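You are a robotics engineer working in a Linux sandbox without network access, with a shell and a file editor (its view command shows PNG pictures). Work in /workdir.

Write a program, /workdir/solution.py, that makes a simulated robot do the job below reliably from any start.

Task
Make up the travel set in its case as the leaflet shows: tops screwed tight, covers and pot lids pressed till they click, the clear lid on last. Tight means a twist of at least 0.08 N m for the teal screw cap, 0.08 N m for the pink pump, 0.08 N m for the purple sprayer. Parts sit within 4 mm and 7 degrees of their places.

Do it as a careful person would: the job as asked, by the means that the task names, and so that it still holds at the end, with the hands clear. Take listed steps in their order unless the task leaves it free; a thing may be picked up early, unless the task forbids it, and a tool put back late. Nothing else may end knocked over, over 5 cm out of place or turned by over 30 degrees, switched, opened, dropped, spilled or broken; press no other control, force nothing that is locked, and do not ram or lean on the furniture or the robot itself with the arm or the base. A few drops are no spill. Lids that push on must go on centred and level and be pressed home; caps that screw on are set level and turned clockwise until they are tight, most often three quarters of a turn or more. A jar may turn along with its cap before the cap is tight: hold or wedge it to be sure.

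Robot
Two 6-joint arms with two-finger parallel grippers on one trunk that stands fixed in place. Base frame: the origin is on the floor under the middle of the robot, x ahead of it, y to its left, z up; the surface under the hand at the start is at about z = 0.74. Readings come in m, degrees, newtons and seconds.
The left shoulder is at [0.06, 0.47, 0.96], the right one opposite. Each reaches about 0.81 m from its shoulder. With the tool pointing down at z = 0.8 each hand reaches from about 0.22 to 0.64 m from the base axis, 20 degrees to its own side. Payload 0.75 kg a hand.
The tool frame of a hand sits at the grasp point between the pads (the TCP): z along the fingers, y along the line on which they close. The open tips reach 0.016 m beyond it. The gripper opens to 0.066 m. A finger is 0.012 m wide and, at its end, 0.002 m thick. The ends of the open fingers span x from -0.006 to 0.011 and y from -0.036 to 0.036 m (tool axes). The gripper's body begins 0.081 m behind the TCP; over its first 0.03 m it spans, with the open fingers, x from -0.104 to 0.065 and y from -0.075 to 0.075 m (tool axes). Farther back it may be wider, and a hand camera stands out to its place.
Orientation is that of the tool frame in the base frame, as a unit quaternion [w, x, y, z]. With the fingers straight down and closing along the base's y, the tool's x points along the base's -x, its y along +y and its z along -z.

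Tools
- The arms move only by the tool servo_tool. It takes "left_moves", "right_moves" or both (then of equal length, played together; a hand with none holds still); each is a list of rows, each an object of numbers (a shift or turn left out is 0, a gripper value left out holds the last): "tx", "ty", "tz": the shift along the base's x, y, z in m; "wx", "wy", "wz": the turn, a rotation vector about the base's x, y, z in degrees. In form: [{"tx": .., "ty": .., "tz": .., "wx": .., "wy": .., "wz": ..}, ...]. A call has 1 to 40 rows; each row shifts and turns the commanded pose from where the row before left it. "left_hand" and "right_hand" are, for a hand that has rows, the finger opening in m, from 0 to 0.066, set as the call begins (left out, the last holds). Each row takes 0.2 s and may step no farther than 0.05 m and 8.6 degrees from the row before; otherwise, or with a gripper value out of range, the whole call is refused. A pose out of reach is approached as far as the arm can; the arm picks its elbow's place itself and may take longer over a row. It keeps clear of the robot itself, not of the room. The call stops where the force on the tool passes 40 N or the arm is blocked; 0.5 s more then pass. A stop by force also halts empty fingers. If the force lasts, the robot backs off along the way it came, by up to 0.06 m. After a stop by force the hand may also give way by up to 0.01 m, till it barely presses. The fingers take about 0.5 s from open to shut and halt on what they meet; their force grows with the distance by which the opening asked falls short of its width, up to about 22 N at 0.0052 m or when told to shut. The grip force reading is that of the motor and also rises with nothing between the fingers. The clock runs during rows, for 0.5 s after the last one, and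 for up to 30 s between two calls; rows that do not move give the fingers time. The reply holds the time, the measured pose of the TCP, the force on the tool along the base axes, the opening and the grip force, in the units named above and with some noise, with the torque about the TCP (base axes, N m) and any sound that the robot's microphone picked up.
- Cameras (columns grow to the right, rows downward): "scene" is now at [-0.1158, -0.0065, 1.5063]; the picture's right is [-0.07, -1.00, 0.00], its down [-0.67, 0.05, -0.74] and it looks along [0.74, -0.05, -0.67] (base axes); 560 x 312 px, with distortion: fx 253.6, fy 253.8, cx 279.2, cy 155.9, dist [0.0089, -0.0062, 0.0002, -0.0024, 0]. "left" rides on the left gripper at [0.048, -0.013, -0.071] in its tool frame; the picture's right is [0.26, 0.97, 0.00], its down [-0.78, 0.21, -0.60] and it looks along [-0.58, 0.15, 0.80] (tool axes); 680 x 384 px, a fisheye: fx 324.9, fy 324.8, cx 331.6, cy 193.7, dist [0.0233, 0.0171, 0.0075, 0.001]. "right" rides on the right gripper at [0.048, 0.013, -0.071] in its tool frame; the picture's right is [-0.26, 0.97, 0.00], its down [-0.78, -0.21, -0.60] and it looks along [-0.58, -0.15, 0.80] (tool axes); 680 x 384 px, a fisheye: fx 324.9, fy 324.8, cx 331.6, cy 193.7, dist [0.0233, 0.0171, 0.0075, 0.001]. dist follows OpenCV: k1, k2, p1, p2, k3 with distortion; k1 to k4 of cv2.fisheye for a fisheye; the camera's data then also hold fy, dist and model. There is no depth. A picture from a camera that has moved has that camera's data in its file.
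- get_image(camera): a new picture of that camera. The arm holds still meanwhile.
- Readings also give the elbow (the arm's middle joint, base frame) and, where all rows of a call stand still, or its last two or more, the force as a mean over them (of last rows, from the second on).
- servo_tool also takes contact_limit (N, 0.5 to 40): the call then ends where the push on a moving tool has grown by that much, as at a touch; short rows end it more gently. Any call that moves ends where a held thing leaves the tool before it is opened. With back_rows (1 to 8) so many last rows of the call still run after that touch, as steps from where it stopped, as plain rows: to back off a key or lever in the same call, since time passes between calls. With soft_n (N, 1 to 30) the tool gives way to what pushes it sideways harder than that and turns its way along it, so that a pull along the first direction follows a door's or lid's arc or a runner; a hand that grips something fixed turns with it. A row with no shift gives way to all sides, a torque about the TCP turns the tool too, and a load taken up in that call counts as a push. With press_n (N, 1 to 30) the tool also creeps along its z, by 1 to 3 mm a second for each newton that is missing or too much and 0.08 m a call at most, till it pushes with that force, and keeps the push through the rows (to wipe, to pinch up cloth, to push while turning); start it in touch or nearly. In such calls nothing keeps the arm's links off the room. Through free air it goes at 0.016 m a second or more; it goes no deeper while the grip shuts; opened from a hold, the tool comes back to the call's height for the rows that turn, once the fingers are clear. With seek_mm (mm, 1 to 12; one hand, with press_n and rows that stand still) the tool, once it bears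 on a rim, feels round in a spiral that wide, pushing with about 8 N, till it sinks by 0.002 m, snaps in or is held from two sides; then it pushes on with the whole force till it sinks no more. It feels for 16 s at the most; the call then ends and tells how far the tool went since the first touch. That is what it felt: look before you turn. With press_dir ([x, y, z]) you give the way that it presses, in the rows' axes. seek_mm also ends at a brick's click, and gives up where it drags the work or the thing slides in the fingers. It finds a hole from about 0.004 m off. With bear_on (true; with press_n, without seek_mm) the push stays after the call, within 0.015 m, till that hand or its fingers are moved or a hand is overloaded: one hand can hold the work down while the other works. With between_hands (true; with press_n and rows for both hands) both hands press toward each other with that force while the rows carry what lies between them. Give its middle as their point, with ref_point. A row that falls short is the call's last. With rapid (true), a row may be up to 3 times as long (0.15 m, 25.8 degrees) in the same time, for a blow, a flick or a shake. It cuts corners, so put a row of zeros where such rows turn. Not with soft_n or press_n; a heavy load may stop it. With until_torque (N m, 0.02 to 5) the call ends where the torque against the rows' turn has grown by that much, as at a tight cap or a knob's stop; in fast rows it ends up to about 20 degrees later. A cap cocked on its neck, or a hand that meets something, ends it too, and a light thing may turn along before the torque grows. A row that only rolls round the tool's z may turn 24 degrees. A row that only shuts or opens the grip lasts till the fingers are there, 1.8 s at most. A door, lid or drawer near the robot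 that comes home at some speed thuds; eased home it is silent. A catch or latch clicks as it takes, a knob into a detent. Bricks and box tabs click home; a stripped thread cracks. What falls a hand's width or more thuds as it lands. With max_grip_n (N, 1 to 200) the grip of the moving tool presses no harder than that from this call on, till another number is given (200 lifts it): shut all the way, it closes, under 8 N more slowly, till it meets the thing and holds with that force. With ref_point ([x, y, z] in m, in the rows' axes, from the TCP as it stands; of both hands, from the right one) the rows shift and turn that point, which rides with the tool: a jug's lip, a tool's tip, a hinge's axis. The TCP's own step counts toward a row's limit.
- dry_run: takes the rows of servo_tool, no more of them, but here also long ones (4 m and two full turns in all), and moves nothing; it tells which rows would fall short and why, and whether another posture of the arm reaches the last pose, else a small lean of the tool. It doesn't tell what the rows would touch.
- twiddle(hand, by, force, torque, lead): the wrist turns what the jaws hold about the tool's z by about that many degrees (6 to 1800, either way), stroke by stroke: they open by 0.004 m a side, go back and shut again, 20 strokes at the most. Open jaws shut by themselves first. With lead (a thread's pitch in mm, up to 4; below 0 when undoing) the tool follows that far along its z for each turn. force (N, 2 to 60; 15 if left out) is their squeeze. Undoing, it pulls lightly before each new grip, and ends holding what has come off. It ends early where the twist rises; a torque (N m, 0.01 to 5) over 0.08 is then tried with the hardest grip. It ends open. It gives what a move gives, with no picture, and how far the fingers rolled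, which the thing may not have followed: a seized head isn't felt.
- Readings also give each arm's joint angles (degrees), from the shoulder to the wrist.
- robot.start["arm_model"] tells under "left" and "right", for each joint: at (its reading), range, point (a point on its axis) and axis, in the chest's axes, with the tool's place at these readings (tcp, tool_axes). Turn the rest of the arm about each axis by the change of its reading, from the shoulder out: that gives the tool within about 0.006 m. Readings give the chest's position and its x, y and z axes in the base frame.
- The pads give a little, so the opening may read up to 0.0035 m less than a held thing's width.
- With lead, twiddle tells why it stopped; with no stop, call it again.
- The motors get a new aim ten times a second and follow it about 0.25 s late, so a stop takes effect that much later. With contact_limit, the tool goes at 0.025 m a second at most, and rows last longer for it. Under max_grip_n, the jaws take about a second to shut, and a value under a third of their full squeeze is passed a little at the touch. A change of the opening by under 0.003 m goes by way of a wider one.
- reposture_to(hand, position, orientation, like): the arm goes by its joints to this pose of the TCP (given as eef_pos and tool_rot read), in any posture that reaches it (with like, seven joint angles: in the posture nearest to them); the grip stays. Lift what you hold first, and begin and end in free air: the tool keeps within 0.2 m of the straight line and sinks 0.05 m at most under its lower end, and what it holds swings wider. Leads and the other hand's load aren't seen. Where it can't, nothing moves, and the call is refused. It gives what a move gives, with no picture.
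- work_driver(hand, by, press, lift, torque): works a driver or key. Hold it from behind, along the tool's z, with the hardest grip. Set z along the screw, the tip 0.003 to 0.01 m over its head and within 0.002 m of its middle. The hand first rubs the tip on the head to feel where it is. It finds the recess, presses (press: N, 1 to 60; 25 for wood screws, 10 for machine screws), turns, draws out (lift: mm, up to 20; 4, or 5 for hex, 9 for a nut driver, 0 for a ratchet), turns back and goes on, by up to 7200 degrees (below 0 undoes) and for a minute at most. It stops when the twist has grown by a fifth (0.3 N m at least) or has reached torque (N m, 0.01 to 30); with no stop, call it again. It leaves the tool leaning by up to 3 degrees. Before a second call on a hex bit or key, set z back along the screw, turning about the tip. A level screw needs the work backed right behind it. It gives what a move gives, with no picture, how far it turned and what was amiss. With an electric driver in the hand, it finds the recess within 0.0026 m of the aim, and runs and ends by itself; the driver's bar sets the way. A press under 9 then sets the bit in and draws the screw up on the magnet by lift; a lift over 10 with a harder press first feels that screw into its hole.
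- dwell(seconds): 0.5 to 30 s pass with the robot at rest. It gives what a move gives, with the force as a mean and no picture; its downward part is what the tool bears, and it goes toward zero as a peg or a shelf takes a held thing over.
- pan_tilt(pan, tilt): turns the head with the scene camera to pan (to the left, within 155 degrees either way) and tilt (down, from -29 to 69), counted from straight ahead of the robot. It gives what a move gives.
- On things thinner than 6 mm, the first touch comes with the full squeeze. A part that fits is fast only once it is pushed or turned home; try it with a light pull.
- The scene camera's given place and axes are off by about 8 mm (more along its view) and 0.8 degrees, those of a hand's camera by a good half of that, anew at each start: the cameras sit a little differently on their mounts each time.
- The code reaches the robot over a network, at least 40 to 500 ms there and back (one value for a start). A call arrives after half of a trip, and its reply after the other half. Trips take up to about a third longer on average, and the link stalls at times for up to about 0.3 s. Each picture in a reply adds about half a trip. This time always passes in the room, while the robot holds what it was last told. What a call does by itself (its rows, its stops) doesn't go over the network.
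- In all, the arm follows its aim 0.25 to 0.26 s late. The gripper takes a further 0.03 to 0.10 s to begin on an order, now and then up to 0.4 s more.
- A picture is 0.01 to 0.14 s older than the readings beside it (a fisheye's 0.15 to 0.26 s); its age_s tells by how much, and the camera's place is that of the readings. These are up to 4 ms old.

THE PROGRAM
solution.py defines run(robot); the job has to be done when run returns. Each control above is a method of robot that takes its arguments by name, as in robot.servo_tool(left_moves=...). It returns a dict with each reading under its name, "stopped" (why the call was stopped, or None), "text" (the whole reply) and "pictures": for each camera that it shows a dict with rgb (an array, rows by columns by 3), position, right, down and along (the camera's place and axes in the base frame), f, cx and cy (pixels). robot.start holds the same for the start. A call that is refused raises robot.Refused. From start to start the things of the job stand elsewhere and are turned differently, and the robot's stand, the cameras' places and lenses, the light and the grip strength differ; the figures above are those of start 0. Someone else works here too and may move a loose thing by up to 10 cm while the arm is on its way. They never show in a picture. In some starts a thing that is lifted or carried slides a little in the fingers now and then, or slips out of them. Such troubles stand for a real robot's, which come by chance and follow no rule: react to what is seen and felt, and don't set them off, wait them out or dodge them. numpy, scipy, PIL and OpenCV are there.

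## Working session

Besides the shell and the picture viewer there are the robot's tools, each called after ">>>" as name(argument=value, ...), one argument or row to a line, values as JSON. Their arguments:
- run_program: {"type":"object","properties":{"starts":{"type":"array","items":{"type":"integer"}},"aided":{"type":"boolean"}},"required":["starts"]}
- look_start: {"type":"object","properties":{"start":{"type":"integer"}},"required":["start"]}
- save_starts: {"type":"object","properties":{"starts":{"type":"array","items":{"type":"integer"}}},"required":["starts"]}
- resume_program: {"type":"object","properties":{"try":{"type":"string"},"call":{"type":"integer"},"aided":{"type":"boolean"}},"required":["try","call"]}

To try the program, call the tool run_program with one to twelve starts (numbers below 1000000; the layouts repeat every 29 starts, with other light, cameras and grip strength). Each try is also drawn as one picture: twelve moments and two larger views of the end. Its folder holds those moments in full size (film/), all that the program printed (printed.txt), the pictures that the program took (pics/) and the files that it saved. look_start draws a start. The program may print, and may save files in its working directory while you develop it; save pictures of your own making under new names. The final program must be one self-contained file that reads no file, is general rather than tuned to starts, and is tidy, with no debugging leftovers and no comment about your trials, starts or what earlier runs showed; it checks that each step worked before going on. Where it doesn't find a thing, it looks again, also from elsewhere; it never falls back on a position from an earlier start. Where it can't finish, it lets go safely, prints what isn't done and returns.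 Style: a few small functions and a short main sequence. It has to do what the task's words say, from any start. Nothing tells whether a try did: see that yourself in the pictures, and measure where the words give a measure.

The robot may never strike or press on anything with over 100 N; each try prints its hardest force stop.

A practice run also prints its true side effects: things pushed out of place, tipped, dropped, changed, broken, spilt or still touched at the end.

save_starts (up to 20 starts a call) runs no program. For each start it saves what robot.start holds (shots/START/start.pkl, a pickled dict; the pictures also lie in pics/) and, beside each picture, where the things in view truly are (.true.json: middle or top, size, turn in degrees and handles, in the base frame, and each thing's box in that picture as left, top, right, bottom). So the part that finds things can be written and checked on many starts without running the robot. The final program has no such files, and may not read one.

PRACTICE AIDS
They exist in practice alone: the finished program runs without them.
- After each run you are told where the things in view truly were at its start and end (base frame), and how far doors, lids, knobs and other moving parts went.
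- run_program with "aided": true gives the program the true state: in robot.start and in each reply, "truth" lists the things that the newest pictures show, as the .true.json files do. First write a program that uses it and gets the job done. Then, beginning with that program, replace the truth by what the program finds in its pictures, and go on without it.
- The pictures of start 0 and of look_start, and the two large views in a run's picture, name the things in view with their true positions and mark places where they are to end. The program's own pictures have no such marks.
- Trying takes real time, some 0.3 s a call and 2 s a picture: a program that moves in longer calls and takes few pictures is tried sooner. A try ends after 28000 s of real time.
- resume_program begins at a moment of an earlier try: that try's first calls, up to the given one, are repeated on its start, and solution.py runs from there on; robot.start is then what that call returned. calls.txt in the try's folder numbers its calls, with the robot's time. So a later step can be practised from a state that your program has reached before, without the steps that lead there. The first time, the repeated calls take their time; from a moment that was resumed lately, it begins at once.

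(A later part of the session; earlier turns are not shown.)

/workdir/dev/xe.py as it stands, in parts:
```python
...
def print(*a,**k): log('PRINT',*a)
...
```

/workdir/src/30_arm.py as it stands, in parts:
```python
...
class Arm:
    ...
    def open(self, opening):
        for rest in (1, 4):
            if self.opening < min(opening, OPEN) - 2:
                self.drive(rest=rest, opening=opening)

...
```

```bash
cd /workdir && cat src/60_scene.py src/80_look.py
```

```text
# ---------------------------------------------------------------- what is where

class Scene:
    """What is known of the things on the table."""

    def __init__(self, case, sheet, parts):
        self.case, self.sheet, self.parts = case, sheet, parts
        self.board = case @ pose((-40, 0, FELT - DECK))

    @property
    def missing(self):
        return [part for part in self.parts if part.place is None]

    def lacks(self, colour):
        return [part for part in self.missing if part.colour == colour]

    def move_case(self, case):
        self.case = pose(np.r_[case[:2, 3], DECK], (0, 0, heading(case[:, 0])))
        for part in self.parts:
            part.place = self.case @ part.seat if part.seated else part.place

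    def at_turn_of(self, part):
        """The scene as it will be when the steps before the part's are done."""
        scene, step = copy(self), self.parts.index(part)
        scene.parts = [replace(other, place=self.case @ other.seat) for other in self.parts[:step]] + self.parts[step:]
        return scene

    def furniture(self):
        return [(self.board, solid) for solid in FIXTURES] + [(self.sheet, SHEET_BODY), (np.eye(4), TRUNK)]

    def bodies(self, but=()):
        """Pose and solid of everything that stands on the table."""
        things = [(part.place, solid) for part in self.parts if part.place is not None and part not in but for solid in part.kind.bodies]
        return things + [(self.case, solid) for solid in CASE_BODIES if solid not in but] + self.furniture()

    def floor(self, points, margin=0):
        """The height of the table or the board under the points."""
        on_board = np.all(np.abs(local(self.board, points)[..., :2]) < np.add(BOARD_HALVES, margin), axis=-1)
        return np.where(on_board, FELT, TABLE)

    def headroom(self, points):
        return (points[..., 2] - self.floor(points, 2)).min(axis=-1)

    def gaps(self, points, but=(), far=20):
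        """How near the points come to each of the things about them."""
        low, high, gaps = points.min(axis=0), points.max(axis=0), [far]
        for place, solid in self.bodies(but):
            middle = carry(place, solid.middle)
            if norm(middle - np.clip(middle, low, high)) < solid.radius + far:
                gaps.append(solid.gap(local(place, points), far))
        return np.array(gaps)

    def clear(self, points, but, margin):
        """Whether the points keep off everything, and stay above whatever has not been found."""
        unseen = max([part.kind.bodies[-1].high[2] for part in self.missing], default=0)
        return points[:, 2].min() > FELT + unseen + margin and self.gaps(points, but, margin).min() >= margin

    def in_sight(self, view, points, but):
        return view.shows(view.project(points)) & (view.first_met(points, self.bodies(but)) > 1)

    def standing_out(self, view, part, points, white):
        """Which points of a part's outline show, and against something of another colour."""
        kin = [(other.place, solid) for other in self.parts if other is not part and other.colour == part.colour
               and other.place is not None for solid in other.kind.solids if not solid.shade]
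        alike = np.where(white, view.first_met(points, [(self.case, CASE_BODIES[0]), (self.sheet, SHEET_BODY)]), view.first_met(points, kin))
        nearest = view.first_met(points, self.bodies([part]))
        return (nearest > 1) & ((alike > nearest) | np.isinf(alike))

    def fit_case(self, view, guess, spread, reaches):
        edges = CASE_EDGES[self.in_sight(view, carry(self.case, CASE_EDGES[:, 0]), CASE_BODIES + self.parts[-1:])]
        return fit_edges(lambda place, reach: [view.match(place, edges, view.whiteness, reach, 4)], guess, spread, reaches)

    def fit_sheet(self, views):
        views = sorted(views, key=lambda view: -view.shows(view.project(carry(self.sheet, SHEET_EDGES[:, 0]))).sum())[:6]
        self.sheet = fit_edges(lambda place, reach: [view.match(place, SHEET_EDGES, view.whiteness, reach, 8) for view in views],
                               self.sheet, (20, 20, 0.01, 0.01, 0.01, 3), (20, 12, 6, 3)).place

    def fit(self, part, views, guess, spread, reaches, pivot=None):
        """Fits a part's pose to the pictures. The spread holds for the pivot's frame, else for its middle."""
        pivot = pose(carry(guess, part.kind.middle)) if pivot is None else pivot

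        def find(place, reach):
            matches = []
            for view in views:
                solids, edges = zip(*view.contours(place, part.kind.solids))
                counts, points = [len(own) for own in edges], np.concatenate(edges)[:, 0]
                white = np.repeat([solid.shade > 0 for solid in solids], counts)
                seen = self.standing_out(view, part, carry(place, points), white) & ~by_label(part, local(place, view.eye), points)
                zoom = max(1, np.sqrt(300 / norm(view.eye - pivot[:3, 3])))
                for solid, own, shown in zip(solids, edges, np.split(seen, np.cumsum(counts))):
                    image = solid.shade * view.whiteness if solid.shade else view.purity(part.colour)
                    matches.append(view.match(place, own[shown], image, reach, 2, zoom))
            return matches

        fit = fit_edges(find, guess, spread, reaches, pivot, bleed=0.4)
        if not part.kind.period:
            fit.place = fit.place @ spin(-twist(inv(guess) @ fit.place)[5])
        return fit

    def rests_near(self, kind, place):
        """The poses much like this one in which a part lies flat on the table, the board or the case."""
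        up, corners = place[2, :3], carry(place, kind.corners)
        side = 90 * np.round(heading(up) / 90) if kind is BOTTLE else heading(up)
        levels = {self.floor(corners, 3).max(), self.floor(corners, -3).min(), DECK}
        for angle, level in itertools.product(kind.tilts, levels):
            turn = Rotation.align_vectors([up], [(spin(side) @ pitch(angle))[:3, 2]])[0].as_rotvec()
            flat = place @ pose(kind.middle, np.degrees(turn)) @ pose(-kind.middle)
            hover = carry(flat, kind.corners)[:, 2].min() - level
            if norm(turn) < 0.5 and abs(hover) < 11:
                yield rise(-hover) @ flat

    def fit_resting(self, part, views, guess, reaches):
        """Fits a part that rests somewhere: flat, unless several pictures clearly speak against that."""
        free = self.fit(part, views, guess, (8, 8, 5, 8, 8, 15) if len(views) > 2 else (8, 8, 0.3, 0.01, 0.01, 15), reaches)
        flat = [self.fit(part, views, place, (5, 5, 0.01, 0.01, 0.01, 4), (5,) + reaches[-2:])
                for place in self.rests_near(part.kind, free.place) if free.share > 0.4]
        return max([free] + flat, key=lambda fit: fit.share - 0.07 * (fit is free))


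def by_label(part, eye, points):
    """Which points of a bottle's outline border on its label, as they do when that is seen nearly edge-on."""
    return (part.kind is BOTTLE) & (points[:, 0] > 12) & (np.abs(unit(eye - points)[:, 0] - 0.17) < 0.17)


def spot_sheet(view, case):
    """The pose behind the case at which the leaflet's outline stands out most."""
    shifts, trials = np.mgrid[110:260:4, -160:220:4, 0:1].reshape(3, -1).T[:, None], []
    for yaw in range(-16, 17, 2):
        place = case @ pose((0, 0, TABLE - DECK), (0, 0, yaw))
        inside, outside = (sample(view.whiteness, view.project(carry(place, SHEET_EDGES[:, 0] + step * SHEET_EDGES[:, 2]) + shifts))
                           for step in (-8, 8))
        scores = (inside - outside).mean(axis=1)
        trials.append((scores.max(), pose(shifts[scores.argmax(), 0]) @ place))
    return max(trials, key=first)[1]


# ---------------------------------------------------------------- telling the parts

def blobs(scene, views, colour):
    """The patches of a colour that no known thing accounts for, the largest first."""
    known = [carry(part.place, solid.points) for part in scene.parts if part.colour == colour and part.place is not None
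             for solid in part.kind.solids if solid.shade < 1]
    if colour in CASE_MARKS:
        known.append(carry(scene.case @ pose(CASE_MARKS[colour] + (0,)), ring(0, 8, 18, 0)))
    found = []
    for view in views:
        mask = view.patches(colour) & ~view.hidden
        for points in known:
            mask &= ~view.cover(points, 3)
        mask = cv2.morphologyEx(mask.astype(np.uint8), cv2.MORPH_OPEN, np.ones((3, 3)))
        for blob in cv2.findContours(mask, cv2.RETR_EXTERNAL, cv2.CHAIN_APPROX_SIMPLE)[0]:
            if cv2.contourArea(blob) > (150 if view.fisheye else 15):
                feet = view.on_level(blob, TABLE)
                printed = any(solid.met(local(place, view.eye), local(place, feet), 3).max() < 1 for place, solid in scene.furniture())
                if (colour == "navy" or not printed) and scene.floor(spot_of(view, blob[:, 0], colour), 220) == FELT:
                    found.append((view, blob[:, 0]))
    return sorted(found, key=lambda pair: -cv2.contourArea(pair[1]))


def spot_of(view, blob, colour):
    """About where the thing that a blob shows is."""
    return view.on_level(blob.mean(axis=0), FELT + (CLEAR_LID.middle[2] if colour == "navy" else 20))[0]


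def leads(scene, views, colour):
    """Spots worth a closer look for the missing parts of a colour, the likeliest first."""
    found = blobs(scene, views, colour) if scene.lacks(colour) else []
    spots = np.array([spot_of(view, blob, colour) for view, blob in found])
    weights = np.array([1 + 3 * any(guesses(scene, part.kind, *pair) for part in scene.lacks(colour)) for pair in found])
    while weights.any():
        near = norm(spots - spots[:, None], axis=2) < 50
        best = np.argmax(near @ weights + weights)
        weights[near[best]] = 0
        yield spots[best]


def guesses(scene, kind, view, blob):
    """The resting poses whose silhouettes are most like the blob."""
    corner, size = np.reshape(cv2.boundingRect(blob), (2, 2)) + [[-20], [40]]
    wanted = cv2.fillPoly(np.zeros(size[::-1], np.uint8), [blob - corner], 1)
    middle, trials = np.argwhere(wanted).mean(axis=0)[::-1] + corner, []
    for angle in kind.tilts:
        rest = kind.resting((0, 0, 0), angle, 0)
        height = carry(rest, kind.middle)[2]
        on_case = CASE_BODIES[0].gap(local(scene.case, view.on_level(middle, DECK + height)) - (0, 0, height + 1)) < 0
        level = DECK if on_case else scene.floor(view.on_level(middle, FELT + height)[0])
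        spot = view.on_level(middle, level + height)[0] - (0, 0, height)
        for yaw in range(0, 360 if angle % 180 else {BOTTLE: 90, CLEAR_LID: 180}.get(kind, 1), 15 if angle else 6):
            place, drawn = pose(spot, (0, 0, yaw)) @ rest, np.zeros_like(wanted)
            for solid in kind.solids[:1 if kind is CLEAR_LID else 2]:
                pixels = np.round(view.project(carry(place, solid.points)) - corner)
                cv2.fillConvexPoly(drawn, cv2.convexHull(pixels.astype(np.int32)), 1)
            trials.append((np.sum(drawn & wanted) / np.sum(drawn | wanted), place))
    chosen, least = [], max(0.66, max(trials, key=first)[0] - 0.14)
    for likeness, place in sorted(trials, key=first, reverse=True):
        if likeness > least and all(place[:3, 2] @ other[:3, 2] < 0.5 for _, other in chosen):
            chosen.append((likeness, place))
    return chosen[:5]


def witnesses(scene, part, views, place):
    """The nearest few pictures that would show the part at that place."""
    middle = carry(place, [part.kind.middle])
    nearest = sorted((view for view in views if view.fisheye), key=lambda view: norm(view.eye - middle))
    return list(itertools.islice((view for view in nearest if scene.in_sight(view, middle, [part])[0]), 4))


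def explain(scene, parts, views, view, blob):
    """Fits of the parts to a blob, the likeliest tried first, till one is convincing."""
    trials = [(likeness, guess, part) for part in parts for likeness, guess in guesses(scene, part.kind, view, blob)]
    for _, guess, part in sorted(trials, key=first, reverse=True):
        nearest = witnesses(scene, part, views, guess)
        if len(nearest) > 1:
            fit = scene.fit_resting(part, nearest, guess, (12, 8, 5, 3, 3))
            yield fit, part
            if fit.share > 0.93:
                return


def recognise(scene, colour, views):
    """Looks for the missing parts of a colour in the pictures and notes the poses of those that show."""
    parts, finds = scene.lacks(colour), []
    for view, blob in blobs(scene, views, colour) if parts else ():
        sure = {part: view.project(carry(fit.place, part.kind.middle)) for fit, part in finds if fit.share > 0.85}
        if all(cv2.pointPolygonTest(blob, pixel, True) < -3 for pixel in sure.values()) and len(finds) < 40:
            finds += explain(scene, [part for part in parts if part not in sure], views, view, blob)
    for fit, part in sorted(finds, key=lambda find: -find[0].share):
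        if part.place is None and fit.share > 0.65 and scene.gaps(carry(fit.place, [part.kind.middle]), CASE_BODIES).min() > 5:
            place, lead = likeliest_way_round(scene, part, views, fit.place)
            part.place = scene.fit_resting(part, witnesses(scene, part, views, place), place, (5, 3, 2)).place
            part.doubtful = lead < 0.4 or fit.share < 0.8


def seen_on_seat(scene, part, views):
    """The part's pose if the pictures show it on its seat, else None."""
    seat = scene.case @ part.seat @ rise(0 if part.fast else part.kind.slack)
    fit = surest(lambda reaches: scene.fit(part, views, seat, (1, 1, 3, 2, 2, 2), reaches))
    if fit.share < 0.7 or fit.count < 20 * len(views) or norm(fit.place[:3, 3] - seat[:3, 3]) > 5:
        return None
    return likeliest_way_round(scene, part, views, fit.place)[0] if part.kind is BOTTLE else fit.place


def label_clue(scene, part, view, place):
    """Above zero if the bottle's label shows on the side where this pose has it, below if that is plain."""
    face = place @ pose((17.4, 0, 45))
    points, eye = carry(face, np.mgrid[0:1, -8:9:4, -8:9:4].reshape(3, -1).T), local(face, view.eye)
    if unit(eye)[0] < 0.3 or norm(eye) > 450 or not scene.in_sight(view, points, [part]).all():
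        return 0
    return 0.5 - np.mean(view.saturation(part.colour, points) > 1.8 * HUES[part.colour][3])


def mouth_clue(scene, part, view, place):
    """Above zero if a round part's upper end looks as it should at this pose: open for a pot, else closed."""
    radius, _, length = part.kind.solids[-1].high
    top = place @ rise(length)
    inside, rim = (np.concatenate([ring(0, *[share * radius] * 3) for share in shares]) for shares in ((0.3, 0.6), (0.87,)))
    eye = local(top, view.eye)
    if unit(eye)[2] < 0.3 or norm(eye) > 450 or scene.in_sight(view, carry(top, inside), [part]).mean() < 0.9:
        return 0
    middle, edge, bottom = (sample(view.brightness, view.project(points)[None]) + 1
                            for points in (carry(top, inside), carry(top, rim), carry(place, inside)))
    if part.kind is not COVER:
        closed = np.percentile(middle, 20) / np.median(edge) / 0.72
    elif abs(place[2, 2]) > 0.7:  # a cover is see-through: its closed end catches the light, and its mouth is paler
        closed = np.median(middle) / np.sqrt(np.median(bottom) * np.median(edge))
    else:
        near, far = (np.median(view.saturation(part.colour, carry(end, inside))) + 0.01 for end in (top, place))
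        closed = near / far / 1.13
    return np.clip(np.log(closed), -0.35, 0.35) * (-1 if part.kind is POT else 1) * unit(eye)[2] * 400 / max(norm(eye), 200)


def likeliest_way_round(scene, part, views, place):
    """Of the poses with the same outline, the one that the pictures speak for, and its lead over the next."""
    if part.kind in (PUMP, CLEAR_LID):
        return place, 1
    if part.kind is BOTTLE:
        clue, places = label_clue, [place @ spin(90 * side) for side in range(4)]
    else:
        clue, places = mouth_clue, [place, place @ part.kind.turned_over]
    clues = [0.1 * place[2, 2] + sum(clue(scene, part, view, place) for view in views) for place in places]
    return places[np.argmax(clues)], np.diff(np.sort(clues))[-1]


# ---------------------------------------------------------------- moving about and looking

class Scout:
    """Moves the arms about the table, one at a time, and finds the things on it."""

    def __init__(self, robot, parts):
        self.robot, self.parts, self.arms = robot, parts, [Arm(robot, side) for side in ("left", "right")]
        self.arm = self.arms[0]  # the one at work
        self.scene, self.load, self.held = None, None, None  # the part in its hand, and that part's pose from the tool

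    def travel(self, arm, tool, **options):
        if arm is not self.arm:
            self.withdraw()
        self.arm = arm
        arm.move(*plan_path(self.scene, arm, tool, self.load, self.held), pace=36 if self.load else 48, **options)
        arm.reckon_aim()

    def withdraw(self):
        self.travel(self.arm, self.arm.rest)

    def look_at(self, target, offset, arms=None):
        """Takes a camera to about that offset from the target. Tells whether there is room for that."""
        if station := plan_view(self.scene, arms or self.arms, self.arm, target, offset):
            self.travel(*station, opening=OPEN, rest=2)
        return bool(station)

    def look_round(self, target, yaw=0):
        views = []
        for side in range(4):
            if self.look_at(target, carry(spin(yaw + 90 * side), (120, 0, 200))):
                views.append(self.arm.look())
        return views

    def overview(self):
        picture = self.robot.get_image(camera="scene")["pictures"]["scene"]
        return View(picture, camera_pose(picture))

    def find_case(self):
        """Sets up the scene from the head's camera. Returns the picture."""
        for arm in self.arms:
            arm.move(arm.joints_for(arm.rest))
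        for pan, down in ((0, 52), (12, 48), (-12, 48), (0, 42)):
            self.robot.pan_tilt(pan=pan, tilt=down)
            view = self.overview()
            likeness, case = spot_case(view)
            if likeness > 0.5:
                self.scene, view.balance = Scene(case, spot_sheet(view, case), self.parts), colour_balance([view], case)
                return view
        raise Trouble("the case is not to be seen")

    def sweep(self, arm, shift=0):
        """Takes a camera over that arm's half of the table, and yields at each stop."""
        for row, x in enumerate((190, 30, -130)):
            for y in (100, 270, 440)[::(-1) ** row]:
                self.look_at(carry(self.scene.board, (x - shift, -arm.sense * (y + shift), 0)), (0, arm.sense * shift, 310))
                yield

    def get_bearings(self):
        """Finds the case, calibrates both arms by it and takes stock of the table."""
        overview, calibrations = self.find_case(), {}
        for arm in self.arms:
            self.travel(arm, arm.rest)
            calibrations[arm] = calibrate(arm, self.scene)
        for arm in reversed(self.arms):
            for _ in self.sweep(arm):
                calibrations[self.arm].sight_case()
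        views = [view for calibration in calibrations.values() for view in calibration.views]
        self.scene.fit_sheet(views)
        self.take_stock(views + [overview])

    def take_stock(self, views):
        """Tells the missing parts in the pictures, with a closer look at whatever is unclear."""
        scene = self.scene
        for colour in HUES:
            recognise(scene, colour, views)
        for colour in HUES:
            for spot in itertools.islice(leads(scene, views, colour), 3):
                if scene.lacks(colour):
                    views += self.look_round(spot)
                    recognise(scene, colour, views)
        for part in scene.parts:
            if part.place is not None and part.doubtful:
                views += self.look_round(part.middle, heading(part.place[:, 0 if abs(part.place[2, 2]) > 0.7 else 2]))
                part.lose()
                recognise(scene, part.colour, views)
                part.doubtful = False

    def search(self, part):
        """Looks for a part where it was last, then all over the table."""
        views = []
        if part.place is None and part.last_seen is not None:
            views += self.look_round(part.last_seen)
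            if norm(part.last_seen[:2] - (self.scene.case @ part.seat)[:2, 3]) < 25:
                part.place = seen_on_seat(self.scene, part, views)
            self.take_stock(views)
        for shift, arm in itertools.product((0, 70), sorted(self.arms, key=lambda arm: arm is not self.arm)):
            if part.place is None:
                views += [self.arm.look() for _ in self.sweep(arm, shift)]
                self.take_stock(views)
        if part.place is None:
            raise Trouble(f"the {part.name} is not to be found")
```

```bash
cd /workdir && cat src/70_plan.py
```

```text
# ---------------------------------------------------------------- planning

HANDLING = 5  # the cost of picking a part up once more
AWKWARD = 24  # above this cost it is worth looking for another way
HAND_CORNERS = HAND_BODY[ConvexHull(HAND_BODY).vertices]
STAR = np.r_[np.eye(3), -np.eye(3)]


def arm_points(arm, tool, opening):
    """Points on the hand, the lower forearm and the elbow."""
    q, wrist = arm.joints_for(tool), carry(tool, (0, 0, -HAND_LENGTH))
    elbow = carry(arm.base @ spin(arm.sense * q[0]) @ pitch(q[1]), ELBOW)
    forearm = np.linspace(wrist, elbow, 10)[1:5, None] + 36 * STAR
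    return np.r_[carry(tool, hand_points(opening)), forearm.reshape(-1, 3), elbow + STAR * (100, 100, 0)]


def crowding(gaps):
    return np.where(gaps < 1.5, np.inf, (np.maximum(12 - gaps, 0) / 4) ** 2)


def approach_gaps(scene, arm, part, tool, opening):
    """How near the arm comes to the things about, at some stations on its way to the part and up from it."""
    for back, up, width in ((0, 0, opening), (20, 0, opening), (45, 0, opening), (90, 0, OPEN), (0, 15, opening)):
        yield scene.gaps(arm_points(arm, rise(up) @ tool @ rise(-back), width), [part], 12)


def bad_record(part, tools):
    """The cost of poses like those that have failed."""
    return sum(6 * (norm(tools[:, :, 3] - failure[:, 3], axis=1) < 120) * (norm((tools - failure)[:, :, :3], axis=(1, 2)) < 0.9)
               for failure in part.failures)


def lean_of(tools):
    return tilt(-tools[..., :3, 2])


class Site:
    """A place at which a part is taken up or set down, with the cost of each arm's each hold there.

    The arm must be able to lift and tilt the part there by so much. The costs leave out
    the things round about until they are checked."""

    def __init__(self, scene, arms, part, place, lift=12, tilts=(0,), cost=0):
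        self.scene, self.arms, self.part, self.checked = scene, arms, part, set()
        self.grips, holds = part.kind.holds
        self.tools = (place if part.kind.period else place @ spin(heading(place[2]))) @ holds
        self.costs = np.full((len(arms),) + holds.shape[:2], np.inf)
        usable = np.nonzero(lean_of(self.tools) < 76)
        tools = self.tools[usable]
        corners = np.array([np.r_[HAND_CORNERS, finger_corners(grip.opening)] for grip in self.grips])[usable[0]]
        headroom = scene.headroom(corners @ tools[:, :3, :3].transpose(0, 2, 1) + tools[:, None, :3, 3])
        cost = cost + np.array([grip.cost for grip in self.grips])[usable[0]] + (lean_of(tools) / 30) ** 2 + crowding(3 * headroom + 2)
        cost += bad_record(part, tools)
        nearby = [tools, tools @ rise(-40)] + [rise(lift) @ tools @ pitch(angle) for angle in tilts]
        for costs, arm in zip(self.costs, arms):
            costs[usable] = cost + np.max([arm.strain(poses) for poses in nearby], axis=0)

    def best(self, way):
        """The index of the cheapest hold among those of one arm that come to the same."""
        arm, way = np.unravel_index(way, self.costs.shape[:2])
        return arm, way, self.costs[arm, way].argmin()

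    def check(self, index):
        arm, tool, opening = self.arms[index[0]], self.tools[index[1:]], self.grips[index[1]].opening
        extra = 0
        for gaps in approach_gaps(self.scene, arm, self.part, tool, opening):
            extra = max(extra, crowding(gaps).sum())
            if extra == np.inf:
                break
        self.costs[index] += extra
        self.checked.add(index)


@dataclass
class Transfer:
    part: Part
    arm: Arm
    grip: Grip
    hold: np.ndarray  # the tool's pose on the part
    goal: np.ndarray  # the part's pose afterwards
    final: bool
    cost: float


def roomy_spots(scene, part, shunned):
    """A few handy spots on the board with room for the part."""
    radius = part.kind.bodies[0].radius
    spots = carry(scene.board, np.mgrid[-140:141:20, -360:361:20, 0:1].reshape(3, -1).T)
    spots = spots[scene.floor(spots, -radius) == FELT]
    room = np.array([scene.gaps(np.array([spot + (0, 0, 10)]), [part], radius + 70).min() for spot in spots])
    for point in shunned:
        room -= np.maximum(radius + 110 - norm(spots - point, axis=1), 0)
    return [spots[np.argmax(room - 0.25 * norm(spots - (370, y, FELT), axis=1))] for y in (0, 220, -220)]


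def stages(scene, arms, part, shunned):
    """Sites at which the part can be set down for a new grip."""
    kind = part.kind
    rolls = (0, 90, 180, 270) if kind is BOTTLE else (0,)
    rests = [(0, yaw, 0) for yaw in range(0, kind.period or 1, 30)]
    rests += [(angle, yaw, roll) for angle in kind.tilts[1:2] for yaw in range(0, 360, 45) for roll in rolls]
    for spot, (angle, yaw, roll) in itertools.product(roomy_spots(scene, part, shunned), rests):
        place = kind.resting(spot, angle, yaw) @ spin(roll)
        if angle in kind.tilts and scene.gaps(carry(place, kind.skin), [part]).min() > 8:
            yield Site(scene, arms, part, place, cost=angle / 90)


def plan_route(scene, arms, part, shunned=()):
    """The first move on the cheapest route to the part's seat, or None. If spots are shunned, it is a move away from them."""
    source = Site(scene, arms, part, part.place)
    while source.costs.min() < np.inf and source.best(source.costs.min(axis=2).argmin()) not in source.checked:
        source.check(source.best(source.costs.min(axis=2).argmin()))
    if source.costs.min() == np.inf:
        return None
    seat = Site(scene, arms, part, scene.case @ part.seat, part.kind.lead + 6, (-3, 3))
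    sites = [source, seat, *stages(scene, arms, part, shunned)]
    costs = np.array([site.costs.min(axis=2).ravel() for site in sites])
    links = np.array([(costs + row).min(axis=1) for row in costs]) + HANDLING
    while True:
        links[:2, :2] += np.inf if shunned else 0
        totals, following = dijkstra(links, indices=1, return_predecessors=True)
        if totals[0] == np.inf:
            return None
        holds, here = [], 0
        while here != 1:
            way = np.argmin(costs[here] + costs[following[here]])
            holds += [(at, sites[at].best(way)) for at in (here, following[here])]
            here = following[here]
        unchecked = [(at, index) for at, index in holds if index not in sites[at].checked]
        if not unchecked:
            (_, taken), (at, left) = holds[:2]
            hold = inv(part.place) @ source.tools[taken[1:]]
            return Transfer(part, arms[taken[0]], source.grips[taken[1]], hold, sites[at].tools[left[1:]] @ inv(hold), at == 1, totals[0])
        for at, index in unchecked:
            sites[at].check(index)
            costs[at] = sites[at].costs.min(axis=2).ravel()
            links[at] = links[:, at] = (costs + costs[at]).min(axis=1) + HANDLING


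def cost_of(transfer):
    return transfer.cost if transfer else np.inf


def pinch_costs(scene, arm, part, holds, count):
    """Cost, pose on the part and grip for so many of the poses as pinch it with the fingertips."""
    left, right, fitness = part.kind.pinched(holds)
    leeway = (OPEN - 8 - left - right) / 2
    asides = np.clip((left - right) / 2, -leeway, leeway)
    holds[:, :3, 3] += holds[:, :3, 1] * ((left - right) / 2 - asides)[:, None]
    tools = part.place @ holds
    costs = np.where((fitness > 0.86) & (leeway > 0), 50 * (1 - fitness) + np.abs(asides) / 2, np.inf)
    costs += arm.strain(tools) / 2 + (lean_of(tools) / 45) ** 2 + bad_record(part, tools)
    for k in np.nonzero(costs < np.inf)[0][:count]:
        grip = Grip(0, round(left[k] + right[k]), play=8, aside=asides[k])
        hand = carry(holds[k], hand_points(grip.opening))
        lacks = [3 - scene.headroom(carry(part.place, hand)), 3 - min(solid.gap(hand, 3) for solid in part.kind.bodies)]
        if max(lacks) < 3:
            gap = min(map(min, approach_gaps(scene, arm, part, tools[k], grip.opening)))
            yield costs[k] + np.sum(np.maximum(lacks + [2.4 - 0.3 * gap, 3 - 1.5 * gap], 0) ** 2), holds[k], grip


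def best_pinch(scene, arm, part):
    """Searches among all poses of the tool: at random, then ever more closely round each of the best few."""
    random, holds = np.random.default_rng(0), np.tile(np.eye(4), (60000, 1, 1))
    holds[:, :3, :3] = Rotation.random(len(holds), random_state=0).as_matrix()
    holds[:, :3, 3] = random.uniform(*random.choice([(body.low, body.high) for body in part.kind.bodies], len(holds)).transpose(1, 0, 2))
    holds = holds @ pose(-PINCH)
    holds = holds[(lean_of(part.place @ holds) < 70) & (arm.strain(part.place @ holds) < np.inf)]

    def improved(best):
        scatter = np.diag((9.0, 9, 9, 50, 50, 50))
        for _ in range(12):
            middle = best[1] @ pose(PINCH)
            changes = [pose(change[:3], change[3:]) for change in random.multivariate_normal(np.zeros(6), scatter, 300)]
            leading = sorted([best, *pinch_costs(scene, arm, part, middle @ changes @ pose(-PINCH), 30)], key=first)[:6]
            steps = np.array([twist(inv(middle) @ hold @ pose(PINCH)) for _, hold, _ in leading])
            best, scatter = leading[0], 0.5 * scatter + steps.T @ steps / 12
        return best

    seeds = sorted(pinch_costs(scene, arm, part, holds, 500), key=first)[:4] if len(holds) else []
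    return min(map(improved, seeds), key=first, default=(np.inf, None, None))


def plan_fetch(scene, arms, part, shunned):
    """A move that gets the part out of a tight corner with whatever hold the fingertips can get, or None."""
    cost, hold, grip, arm = min(((*best_pinch(scene, arm, part), arm) for arm in arms), key=first)
    if cost > AWKWARD:
        return None
    options = []
    for spot, yaw in itertools.product(roomy_spots(scene, part, shunned), range(0, 360, 30)):
        turned = spin(yaw) @ pose(-part.middle) @ part.place
        goal = pose(spot) @ rise(1 - carry(turned, part.kind.corners)[:, 2].min()) @ turned
        gaps = [scene.gaps(carry(goal, part.kind.skin), [part]) - 5, *approach_gaps(scene, arm, part, goal @ hold, grip.opening)]
        options.append((arm.strain(goal @ hold) + max(crowding(each).sum() for each in gaps) + abs(goal[1, 3]) / 200, goal))
    extra, goal = min(options, key=first)
    with part.supposed_at(goal):
        cost += extra + 2 * HANDLING + cost_of(plan_route(scene, arms, part))
    return Transfer(part, arm, grip, hold, goal, False, cost) if cost < np.inf else None


def plan_transfer(scene, arms, part, shunned=()):
    route = plan_route(scene, arms, part, shunned)
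    return route if cost_of(route) < AWKWARD else min(route, plan_fetch(scene, arms, part, shunned), key=cost_of)


def plan_step(scene, arms, part, shunned=()):
    """The part's next move, or that of another which had better be out of its way first."""
    best, spots = plan_transfer(scene, arms, part, shunned), [part.middle, (scene.case @ part.seat)[:3, 3]]
    least = cost_of(best)
    for other in scene.parts:
        loose = other is not part and other.place is not None and not other.seated
        if least > AWKWARD and loose and np.any(norm(other.middle - spots, axis=1) < other.kind.bodies[0].radius + np.array([110, 50])):
            with other.supposed_at(None):
                helps = cost_of(plan_transfer(scene, arms, part, shunned)) + 2 * HANDLING < least
            aside = plan_transfer(scene, arms, other, spots) if helps else None
            if aside:
                with other.supposed_at(aside.goal):
                    cost = cost_of(plan_transfer(scene, arms, part, shunned)) + 2 * HANDLING
                best, least = (aside, cost) if cost < least else (best, least)
    return best


def plan_rescue(scene, arms, part):
    """A move for a part that would be hard to get at once the earlier ones stand in the case, or None."""
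    later = scene.at_turn_of(part)
    cost = cost_of(plan_transfer(later, arms, part)) if norm(part.middle - scene.case[:3, 3]) < 220 else 0
    later.parts = later.parts[later.parts.index(part):]
    if cost > AWKWARD and cost_of(plan_transfer(later, arms, part)) + 2 * HANDLING <= cost:
        return plan_step(scene, arms, part, [part.middle])
    return None


def plan_stroke(scene, arms, part):
    """The arm, and its tool's poses on the seated top, for the longest clockwise stroke with a well bent elbow."""
    strokes = []
    for arm, lean in itertools.product(arms, range(0, 56, 5)):
        holds = np.array([hold_at(14, bearing, lean) for bearing in range(450, -90, -6)])
        joints, strains = arm.joints_for(part.place @ holds), arm.strain(part.place @ holds)
        length = 0
        for k, tool in enumerate(part.place @ holds):
            free = strains[k] < 4 and scene.gaps(arm_points(arm, tool, 42), [part]).min() > 5
            length = min(length + 1, 28) if free and np.abs(joints[k] - joints[k - 1]).max() < 20 else 0
            for span in (slice(k - back, k + 1) for back in range(3, length)):
                ease = min(1, (joints[span, 2].min() - 30) / 12) ** 2 / (1 + strains[span] ** 2 / 4) / (1 + lean / 150)
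                strokes.append((ease[1:].sum(), arm, holds[span]))
    if not strokes:
        raise Trouble(f"there is no room to turn the {part.name}")
    return max(strokes, key=first)[1:]


def plan_path(scene, arm, tool, load=None, held=None):
    """Joint angles that lead up, over everything and down to the pose."""
    ends = arm.tool_at(arm.goal), tool

    def clear(q):
        here = arm.tool_at(q)
        points = arm_points(arm, here, OPEN)
        return scene.clear(np.r_[points, carry(here @ held, load.kind.skin)] if load else points, [load], 15)

    for height in range(800, 1101, 20):
        tops = [arm.raised(end, max(0, height - end[2, 3])) for end in ends]
        start, end = np.clip([arm.joints_for(top) for top in tops], JOINT_LOW - 2, JOINT_HIGH + 2)
        if all(map(clear, np.linspace(start, end, 2 + int(np.abs((end - start) / (2, 3, 3, 6, 6, 10)).max())))):
            break
    up, down = arm.line(ends[0], tops[0], 45)[:-1], arm.line(tops[1], tool, 45)
    return (up + [start] if height > ends[0][2, 3] else []) + [end] + (down if height > tool[2, 3] else [])


def plan_view(scene, arms, working, target, offset):
    """The arm and its pose that put a camera nearest to the offset from the target, looking at it, or None."""
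    options = []
    for arm, drawn in itertools.product(arms, range(0, 400, 25)):
        inward = ((400, 0.6 * arm.shoulder[1], 0) - target - offset) * (1, 1, 0)
        eye = target + offset + min(drawn, norm(inward)) * unit(inward) + (0, 0, 0.3 * drawn)
        aimed = hand_pose(eye, heading(target - eye), tilt(eye - target))
        tools = np.array([aimed @ spin(roll) @ pitch(27) @ pose(-arm.mount[:3, 3]) for roll in range(0, 360, 20)])
        costs = drawn / 25 + arm.strain(tools) / 2 + np.abs(arm.joints_for(tools) - arm.goal).max(axis=1) / 100 + 3 * (arm is not working)
        options += [(cost, arm, tool) for cost, tool in zip(costs, tools) if cost < np.inf]
    for _, arm, tool in sorted(options, key=first):
        if scene.clear(arm_points(arm, tool, OPEN), (), 25):
            return arm, tool
    return None
```

```bash
cd /workdir && cat src/85_work.py src/90_main.py; cat dev/mk; cat dev/sm
```

```text
# ---------------------------------------------------------------- handling the parts

TIGHT, THREAD = 0.08, 720  # the twist at which a top is tight (N m), and about how far it turns till then


class Packer(Scout):
    """Carries the parts to their seats and fastens them."""

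    surprised = False  # whether the last approach was broken off for a new plan

    def refit(self, part, views):
        """Updates a resting part's pose, or gives it up if it is not there any more."""
        fit = surest(lambda reaches: self.scene.fit_resting(part, views, part.place, reaches))
        newest = self.scene.fit(part, views[-1:], fit.place, [1] * 6, (4, 3))
        if any(each.share < 0.6 and each.sought > 25 for each in (fit, newest)):
            part.lose()
            raise Trouble(f"the {part.name} is not where it was")
        if fit.count > 25:
            part.place = fit.place

    def approach(self, transfer):
        """Brings the hand near the part. Tells whether that lies as the plan has it."""
        part, arm, hold, planned, views = transfer.part, transfer.arm, transfer.hold, transfer.part.place, []
        if abs(part.place[2, 2]) < 0.999 or transfer.cost > AWKWARD:
            side = unit((part.place @ hold)[:3, 1] * (1, 1, 0))
            if self.look_at(part.middle, np.copysign(150, side @ (arm.shoulder - part.middle)) * side + (0, 0, 160), [arm]):
                views.append(arm.look())
        self.travel(arm, part.place @ hold @ rise(-90), opening=OPEN, rest=2)
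        views.append(arm.look())
        self.refit(part, views)
        self.surprised = not self.surprised and norm(difference(part.place, planned)) > 9
        if self.surprised:
            return False
        near = part.place @ hold @ rise(-45)
        roomy = self.scene.gaps(arm_points(arm, near, OPEN), [part]).min() > 6
        arm.reach(near, step=25, opening=OPEN if roomy else transfer.grip.opening, rest=2)
        self.refit(part, views + [arm.look()])
        return norm(difference(part.place, planned)) < 15

    def pick(self, transfer):
        part, arm, hold = transfer.part, transfer.arm, transfer.hold
        arm.reach(part.place @ hold @ rise(-20), opening=transfer.grip.opening)
        arm.reckon_aim()
        arm.reach(part.place @ hold, step=7)
        arm.settle(part.place @ hold, PINCH, 1.2)
        miss = twist(pose(-PINCH) @ inv(arm.tool) @ part.place @ hold @ pose(PINCH))
        if norm(miss[:3]) > 5 + 2 * len(part.failures):
            raise Trouble(f"the fingers do not get round the {part.name}")
        miss *= (1, 0, 1, 0, 1, 0)  # the pads undo the rest
        self.held = pose(PINCH + miss[:3] - (0, transfer.grip.aside, 0), miss[3:]) @ pose(-PINCH) @ inv(hold)
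        if not arm.shut_on(transfer.grip.width):
            raise Trouble(f"the fingers have missed the {part.name}")
        self.load = part
        in_case = CASE_BODIES[0].gap(local(self.scene.case, part.middle[None]) * (1, 1, 0)) < 1
        arm.glide(arm.raised(arm.tool_at(arm.goal), 25 + in_case * part.kind.lead))

    def check_hold(self):
        """Measures how the load sits in the fingers, if the picture tells. Returns the picture."""
        arm, part, view = self.arm, self.load, self.arm.look()
        if arm.opening < 1:
            raise Trouble(f"the {part.name} has slipped out")
        end_on = abs(unit(PINCH - arm.mount[:3, 3]) @ self.held[:3, 2]) > 0.9
        spread = (1, 0.3, 1, 0.3, {BOTTLE: 0.3 if end_on else 2, PUMP: 2, CLEAR_LID: 2}.get(part.kind, 0.5), 0.3)
        fit = surest(lambda reaches: self.scene.fit(part, [view], arm.tool @ self.held, spread, reaches, arm.tool @ pose(PINCH)))
        if fit.share > 0.35 and fit.count > 15:
            self.held = inv(arm.tool) @ fit.place
        part.place = arm.tool @ self.held
        return view

    def release(self, opening):
        arm = self.arm
        arm.move(arm.joints)
        arm.open(opening)
        if self.load:
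            self.load.place, self.load = arm.tool @ self.held, None
        arm.glide(arm.tool_at(arm.goal) @ rise(-30))
        arm.glide(arm.tool_at(arm.goal) @ rise(-30), step=15, opening=OPEN, rest=2)

    def set_down(self, place, opening):
        arm = self.arm
        self.travel(arm, rise(25) @ place @ inv(self.held), rest=2)
        with suppress(Trouble):
            self.check_hold()
        arm.glide(rise(4) @ place @ inv(self.held))
        arm.glide(rise(-1) @ place @ inv(self.held), pace=3)
        self.release(opening)

    def sight_seat(self, part, view):
        """The part's seat as this picture has it."""
        scene, base = self.scene, part.base
        fit = scene.fit_case(view, scene.case, (3, 3, 1, 0.3, 0.3, 2), (10, 6, 3, 2))
        if fit.share < 0.4 and fit.sought > 60 and part.kind is not CLEAR_LID:  # that blurs what is behind it
            raise Trouble("the case is not where it was")
        case = fit.place if fit.share > 0.6 and fit.count > 40 else scene.case
        if base:
            fit = scene.fit(base, [view], case @ base.seat, (1, 1, 0.3, 0.3, 0.3, 0.5), (6, 3, 3))
            if fit.share > 0.6 and fit.count > 25:
                case = fit.place @ inv(base.seat)
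        return case @ part.seat

    def sink(self, tool, point, narrows, end):
        """Lowers the load till it bears, or the tool is at the end's height over the pose. Returns that height.

        A point of the tool is steered to its place, and by little steps through the height of the narrows."""
        arm, lag, error = self.arm, 0, carry(tool, point) - carry(self.arm.tool, point)
        while -error[2] > end + 1 and lag < 6:
            height = -error[2]
            step = 1.4 if norm(error[:2]) < 0.8 else 0.5
            if not narrows - 5 < height < narrows + 5:
                step = min(7 - lag, height - (narrows + 4 if height > narrows else end))
            steering = arm.wrist_step(point, 0.5 * error) * (height > self.load.kind.entry - 5)
            arm.move(arm.joints_for(rise(-step) @ arm.tool_at(arm.goal)) + steering, pace=4)
            error = carry(tool, point) - carry(arm.tool, point)
            lag = max(0, lag + step - 1.5 * (height + error[2]))
        return -error[2]

    def insert(self, part, turn):
        """Lowers the load into or onto its seat, turned so on it. Tells whether it went."""
        arm, kind = self.arm, part.kind
        seat, above = self.scene.case @ part.seat, max(kind.lead + 5, kind.entry + 10)
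        self.travel(arm, rise(above + 4) @ seat @ turn @ inv(self.held) @ rise(-25), rest=2)
        tool = self.sight_seat(part, self.check_hold()) @ turn @ inv(self.held)
        arm.glide(rise(above) @ tool, rest=2)
        arm.reckon_aim()
        if kind.lead > kind.entry:
            tip = carry(self.held, (0, 0, kind.corners[:, 2].min()))
            arm.settle(rise(above) @ tool, tip, 1.5)
            if self.sink(tool, tip, kind.lead, kind.entry + 9) > kind.entry + 13:
                return False
            arm.drive(rest=1)
        tool = self.sight_seat(part, self.check_hold()) @ turn @ inv(self.held)
        arm.glide(rise(kind.entry + 5) @ tool)
        arm.settle(rise(kind.entry + 5) @ tool, self.held[:3, 3], 1)
        return self.sink(tool, self.held[:3, 3], kind.entry, kind.slack) < (kind.entry + kind.slack) / 2

    def press(self):
        """Pushes down, harder and harder, till there is a click."""
        arm = self.arm
        for push in (10, 18, 24, 30):
            if not arm.clicked:
                arm.move(arm.joints_for(arm.lowered(0)), push=push)
        return arm.clicked

    def seat(self, transfer):
        part, arm, turn = self.load, self.arm, inv(self.scene.case @ self.load.seat) @ transfer.goal
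        arm.clicked = False
        for shift in ((0, 0, 0), (0, 0, 0), (1.5, 0, 0), (-1.5, 0, 0), (0, 1.5, 0), (0, -1.5, 0)):
            if self.insert(part, pose(shift) @ turn) and (part.kind not in (COVER, POT_LID) or self.press()):
                break
            arm.glide(rise(part.kind.lead + 8) @ transfer.goal @ inv(self.held))
        else:
            raise Trouble(f"the {part.name} does not go into its place")
        part.place, part.seated, part.fast = self.scene.case @ part.seat, True, part.kind not in (CAP, PUMP)
        self.load = None
        self.release(transfer.grip.opening)
        self.confirm(part)

    def confirm(self, part):
        """Checks that the part shows on its seat, and from all sides if the first picture leaves a doubt."""
        def sits(views):
            place = seen_on_seat(self.scene, part, views)
            return place is not None and norm(difference(place, part.place)[3:]) < 9

        if part.kind is BOTTLE:
            self.look_at(part.middle, part.place[:3, :3] @ (130, 0, 170))
        if not sits([self.arm.look()]):
            self.find_case_again()
            if not sits(self.look_round(part.middle, heading(part.place[:, 0]))):
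                part.lose()
                raise Trouble(f"the {part.name} does not sit as it should")

    def screw(self, part):
        """Turns a top clockwise, stroke by stroke, till it again and again resists with more than the twist asked for."""
        arm, holds = plan_stroke(self.scene, self.arms, part)
        self.travel(arm, part.place @ holds[0] @ rise(-45), opening=OPEN, rest=2)
        resisted = 0
        while not part.fast:
            centre = self.sight_seat(part, arm.look())
            self.scene.move_case(centre @ inv(part.seat))
            path = arm.joints_for(centre @ holds)
            arm.glide(centre @ holds[0], opening=42, rest=1)
            arm.reckon_aim()
            arm.settle(centre @ holds[0], PINCH, 1)
            overdue = part.turned > 1.25 * THREAD
            if part.turned > 4 * THREAD or not arm.shut_on(26, force=200 if overdue else 16):
                raise Trouble(f"the {part.name} does not screw on")
            start, way = arm.tool, np.linspace(path[0], path[3], 10) if resisted else path
            arm.move(*(way[1:] + arm.goal - way[0]), push=8 if overdue else 4, until_torque=1.25 * TIGHT)
            stroke = -difference(arm.tool, start)[5]
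            resisted = resisted * (stroke < 25) + 1 if "torque" in arm.stopped else 0
            part.turned += stroke
            part.fast = resisted >= (2 if part.turned > 0.9 * THREAD else 5)
            if not part.fast:
                arm.move(arm.joints)
                arm.open(42)
                arm.move(*path[np.abs(path - arm.joints).max(axis=1).argmin()::-1], rest=2)
                arm.reckon_aim()
        self.release(42)

    def find_case_again(self):
        """Notes where the case is now; it is loose."""
        scene = self.scene
        for offset in ((-60, 0, 270), (-30, 0, 340), (-200, 0, 340)):
            self.look_at(scene.case[:3, 3], offset)
            view = self.arm.look()
            for guess in (scene.case, rough_fit(view, scene.case, CASE_EDGES[::3], view.whiteness, 30), spot_case(view)[1]):
                fit = scene.fit_case(view, guess, (10, 10, 10, 3, 3, 5), (6, 4, 3, 2))
                if fit.share > 0.6 and fit.count > 100:
                    return scene.move_case(fit.place)
        raise Trouble("the case is not to be seen")

    def recover(self, transfer=None, source=None):
        """Frees the hand after a mishap, and puts back what it still holds."""
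        arm = self.arm
        with suppress(Trouble):
            if self.load and arm.shut_on(transfer.grip.width):
                self.set_down(source, transfer.grip.opening)
        if self.load:
            self.load.place, self.load = arm.tool @ self.held, None
        with suppress(Trouble):
            arm.open(arm.opening + 12)
        arm.glide(arm.raised(arm.tool, 50))

    def carry_out(self, transfer):
        part, source = transfer.part, transfer.part.place
        try:
            if not self.approach(transfer):
                return
            self.pick(transfer)
            if transfer.final:
                self.seat(transfer)
            else:
                self.set_down(transfer.goal, transfer.grip.opening)
        except Trouble:
            if part.place is not None:
                part.failures += (self.arm.tool,)
                self.recover(transfer, source)
                if not part.seated:
                    part.lose()
            raise

    def advance(self, part):
        """Does the next thing that the part needs."""
        self.find_case_again()
        for lost in self.scene.missing:
            self.search(lost)
        if part.seated:
            try:
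                self.screw(part)
            except Trouble:
                self.recover()
                self.confirm(part)
                raise
        elif transfer := plan_step(self.scene, self.arms, part):
            self.carry_out(transfer)
        else:
            part.lose()
            raise Trouble(f"there is no way to take hold of the {part.name}")

    def make_room(self):
        """Fetches the parts from behind the case while it is still empty."""
        for part in self.scene.parts[1:]:
            with suppress(Trouble):
                for _ in range(3):
                    transfer = part.place is not None and plan_rescue(self.scene, self.arms, part)
                    if not transfer:
                        break
                    self.carry_out(transfer)

    def fit_in(self, part):
        steps = itertools.count()
        while not part.fast:
            if next(steps) > 14:
                raise Trouble(f"the {part.name} could not be fitted")
            try:
                self.advance(part)
            except Trouble as trouble:
                print(f"A setback with the {part.name}: {trouble}.")

    def stand_down(self):
        """Takes the hand clear of the work."""
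        for _ in range(3):
            with suppress(Trouble):
                self.withdraw()
                return self.arm.open(OPEN)


def run(robot):
    parts = leaflet()
    packer = Packer(robot, parts)
    try:
        packer.get_bearings()
        packer.make_room()
        for part in parts:
            packer.fit_in(part)
        print("The travel set is made up.")
    except Trouble as trouble:
        print(f"Stopped, since {trouble}. Not done: {', '.join(part.name for part in parts if not part.fast)}.")
    if packer.scene:
        packer.stand_down()
#!/bin/bash
# mk [verbose] [resume tuple] [stop lambda]
cd /workdir; (cat src/*.py; echo; echo "VERBOSE=${1:-1};RESUME=${2:-None};STOP=${3:-None}"; cat dev/xd.py dev/xe.py) > solution.py; python -c "import runpy,os;os.chdir('/tmp');runpy.run_path('/workdir/solution.py')"
#!/bin/bash
cd /workdir; n=${1:-$(ls runs | tail -1 | cut -c1-3)}
for d in $(ls -d runs/${n}_start* | sort -V); do echo "--- $d"; CAP=${CAP:-1800} dev/lg 150 $(basename $d) 'PRINT|FAILED|SKIP|MISS|OFF|ENDED|end cpu|sink False|press False|heard: [^s]|stopped in.*(force|block)' | uniq; done
```

```bash
cd /workdir && cat src/*.py > /tmp/sol.py && python - <<'E'
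import ast,re,collections
src=open('/tmp/sol.py').read()
t=ast.parse(src)
names=collections.Counter()
for n in ast.walk(t):
    if isinstance(n,ast.Name) and isinstance(n.ctx,ast.Load): names[n.id]+=1
    if isinstance(n,ast.Attribute) and isinstance(n.ctx,ast.Load): names[n.attr]+=1
for n in ast.walk(t):
    if isinstance(n,(ast.Import,ast.ImportFrom)):
        for a in n.names:
            if not names[a.asname or a.name]: print('unused import',a.name)
    if isinstance(n,(ast.FunctionDef,ast.ClassDef)) and not names[n.name]: print('unused def',n.name)
    if isinstance(n,ast.Name) and isinstance(n.ctx,ast.Store) and not names[n.id]: print('unused var',n.id,n.lineno)
    if isinstance(n,ast.Attribute) and isinstance(n.ctx,ast.Store) and not names[n.attr]: print('unused attr',n.attr,n.lineno)
for f in ast.walk(t):
    if isinstance(f,ast.FunctionDef):
        loads={n.id for n in ast.walk(f) if isinstance(n,ast.Name) and isinstance(n.ctx,ast.Load)}
        st={n.id for n in ast.walk(f) if isinstance(n,ast.Name) and isinstance(n.ctx,ast.Store)}|{a.arg for a in f.args.args}
        u=st-loads-{'_','self'}
        if u: print('unused local',f.name,u)
print(max(len(l) for l in src.splitlines()), sum(len(l)>130 for l in src.splitlines()))
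print(sorted(((f.end_lineno-f.lineno+1,f.name) for f in ast.walk(t) if isinstance(f,ast.FunctionDef)),reverse=True)[:10])
E
grep -n -i -E "trial|start [0-9]|run [0-9]|debug|truth|open\(" /tmp/sol.py | head -40; ls; df -h . | tail -1
```

```text
unused def run
unused def __init__
unused def __init__
unused def __init__
unused def __init__
unused def __init__
unused def __init__
unused def __init__
unused var _ 96
unused var _ 622
unused var _ 1165
unused var _ 1208
unused var _ 1409
unused var _ 1516
unused var _ 1906
unused var _ 857
unused var _ 857
unused var _ 1586
unused var _ 1888
unused var _ 1368
unused var _ 272
unused var _ 1619
unused var _ 272
unused var _ 1150
unused var _ 1413
unused var _ 1413
141 13
[(30, 'plan_route'), (27, 'screw'), (22, 'guesses'), (21, 'fit'), (20, 'match'), (20, 'best_pinch'), (19, 'blobs'), (18, 'mouth_clue'), (18, 'insert'), (18, 'fit_edges')]
560:    def open(self, opening):
832:    trials = []
837:        trials.append((scores.max(), shape + shifts[scores.argmax()]))
838:    best = max(trials, key=first)[1]
851:    trials = []
858:        trials.append((score, pose(grid[row + 28, column + 28], (0, 0, angle))))
859:    return max(trials, key=first)
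1081:    shifts, trials = np.mgrid[110:260:4, -160:220:4, 0:1].reshape(3, -1).T[:, None], []
1087:        trials.append((scores.max(), pose(shifts[scores.argmax(), 0]) @ place))
1088:    return max(trials, key=first)[1]
1135:    middle, trials = np.argwhere(wanted).mean(axis=0)[::-1] + corner, []
1147:            trials.append((np.sum(drawn & wanted) / np.sum(drawn | wanted), place))
1148:    chosen, least = [], max(0.66, max(trials, key=first)[0] - 0.14)
1149:    for likeness, place in sorted(trials, key=first, reverse=True):
1164:    trials = [(likeness, guess, part) for part in parts for likeness, guess in guesses(scene, part.kind, view, blob)]
1165:    for _, guess, part in sorted(trials, key=first, reverse=True):
1697:        arm.open(opening)
1819:                arm.open(42)
1845:            arm.open(arm.opening + 12)
1909:                return self.arm.open(OPEN)
data
dev
pics
runs
shots
solution.py
src
start0
tru.py
v
/dev/vda        252G   12G   70G  15% /
```

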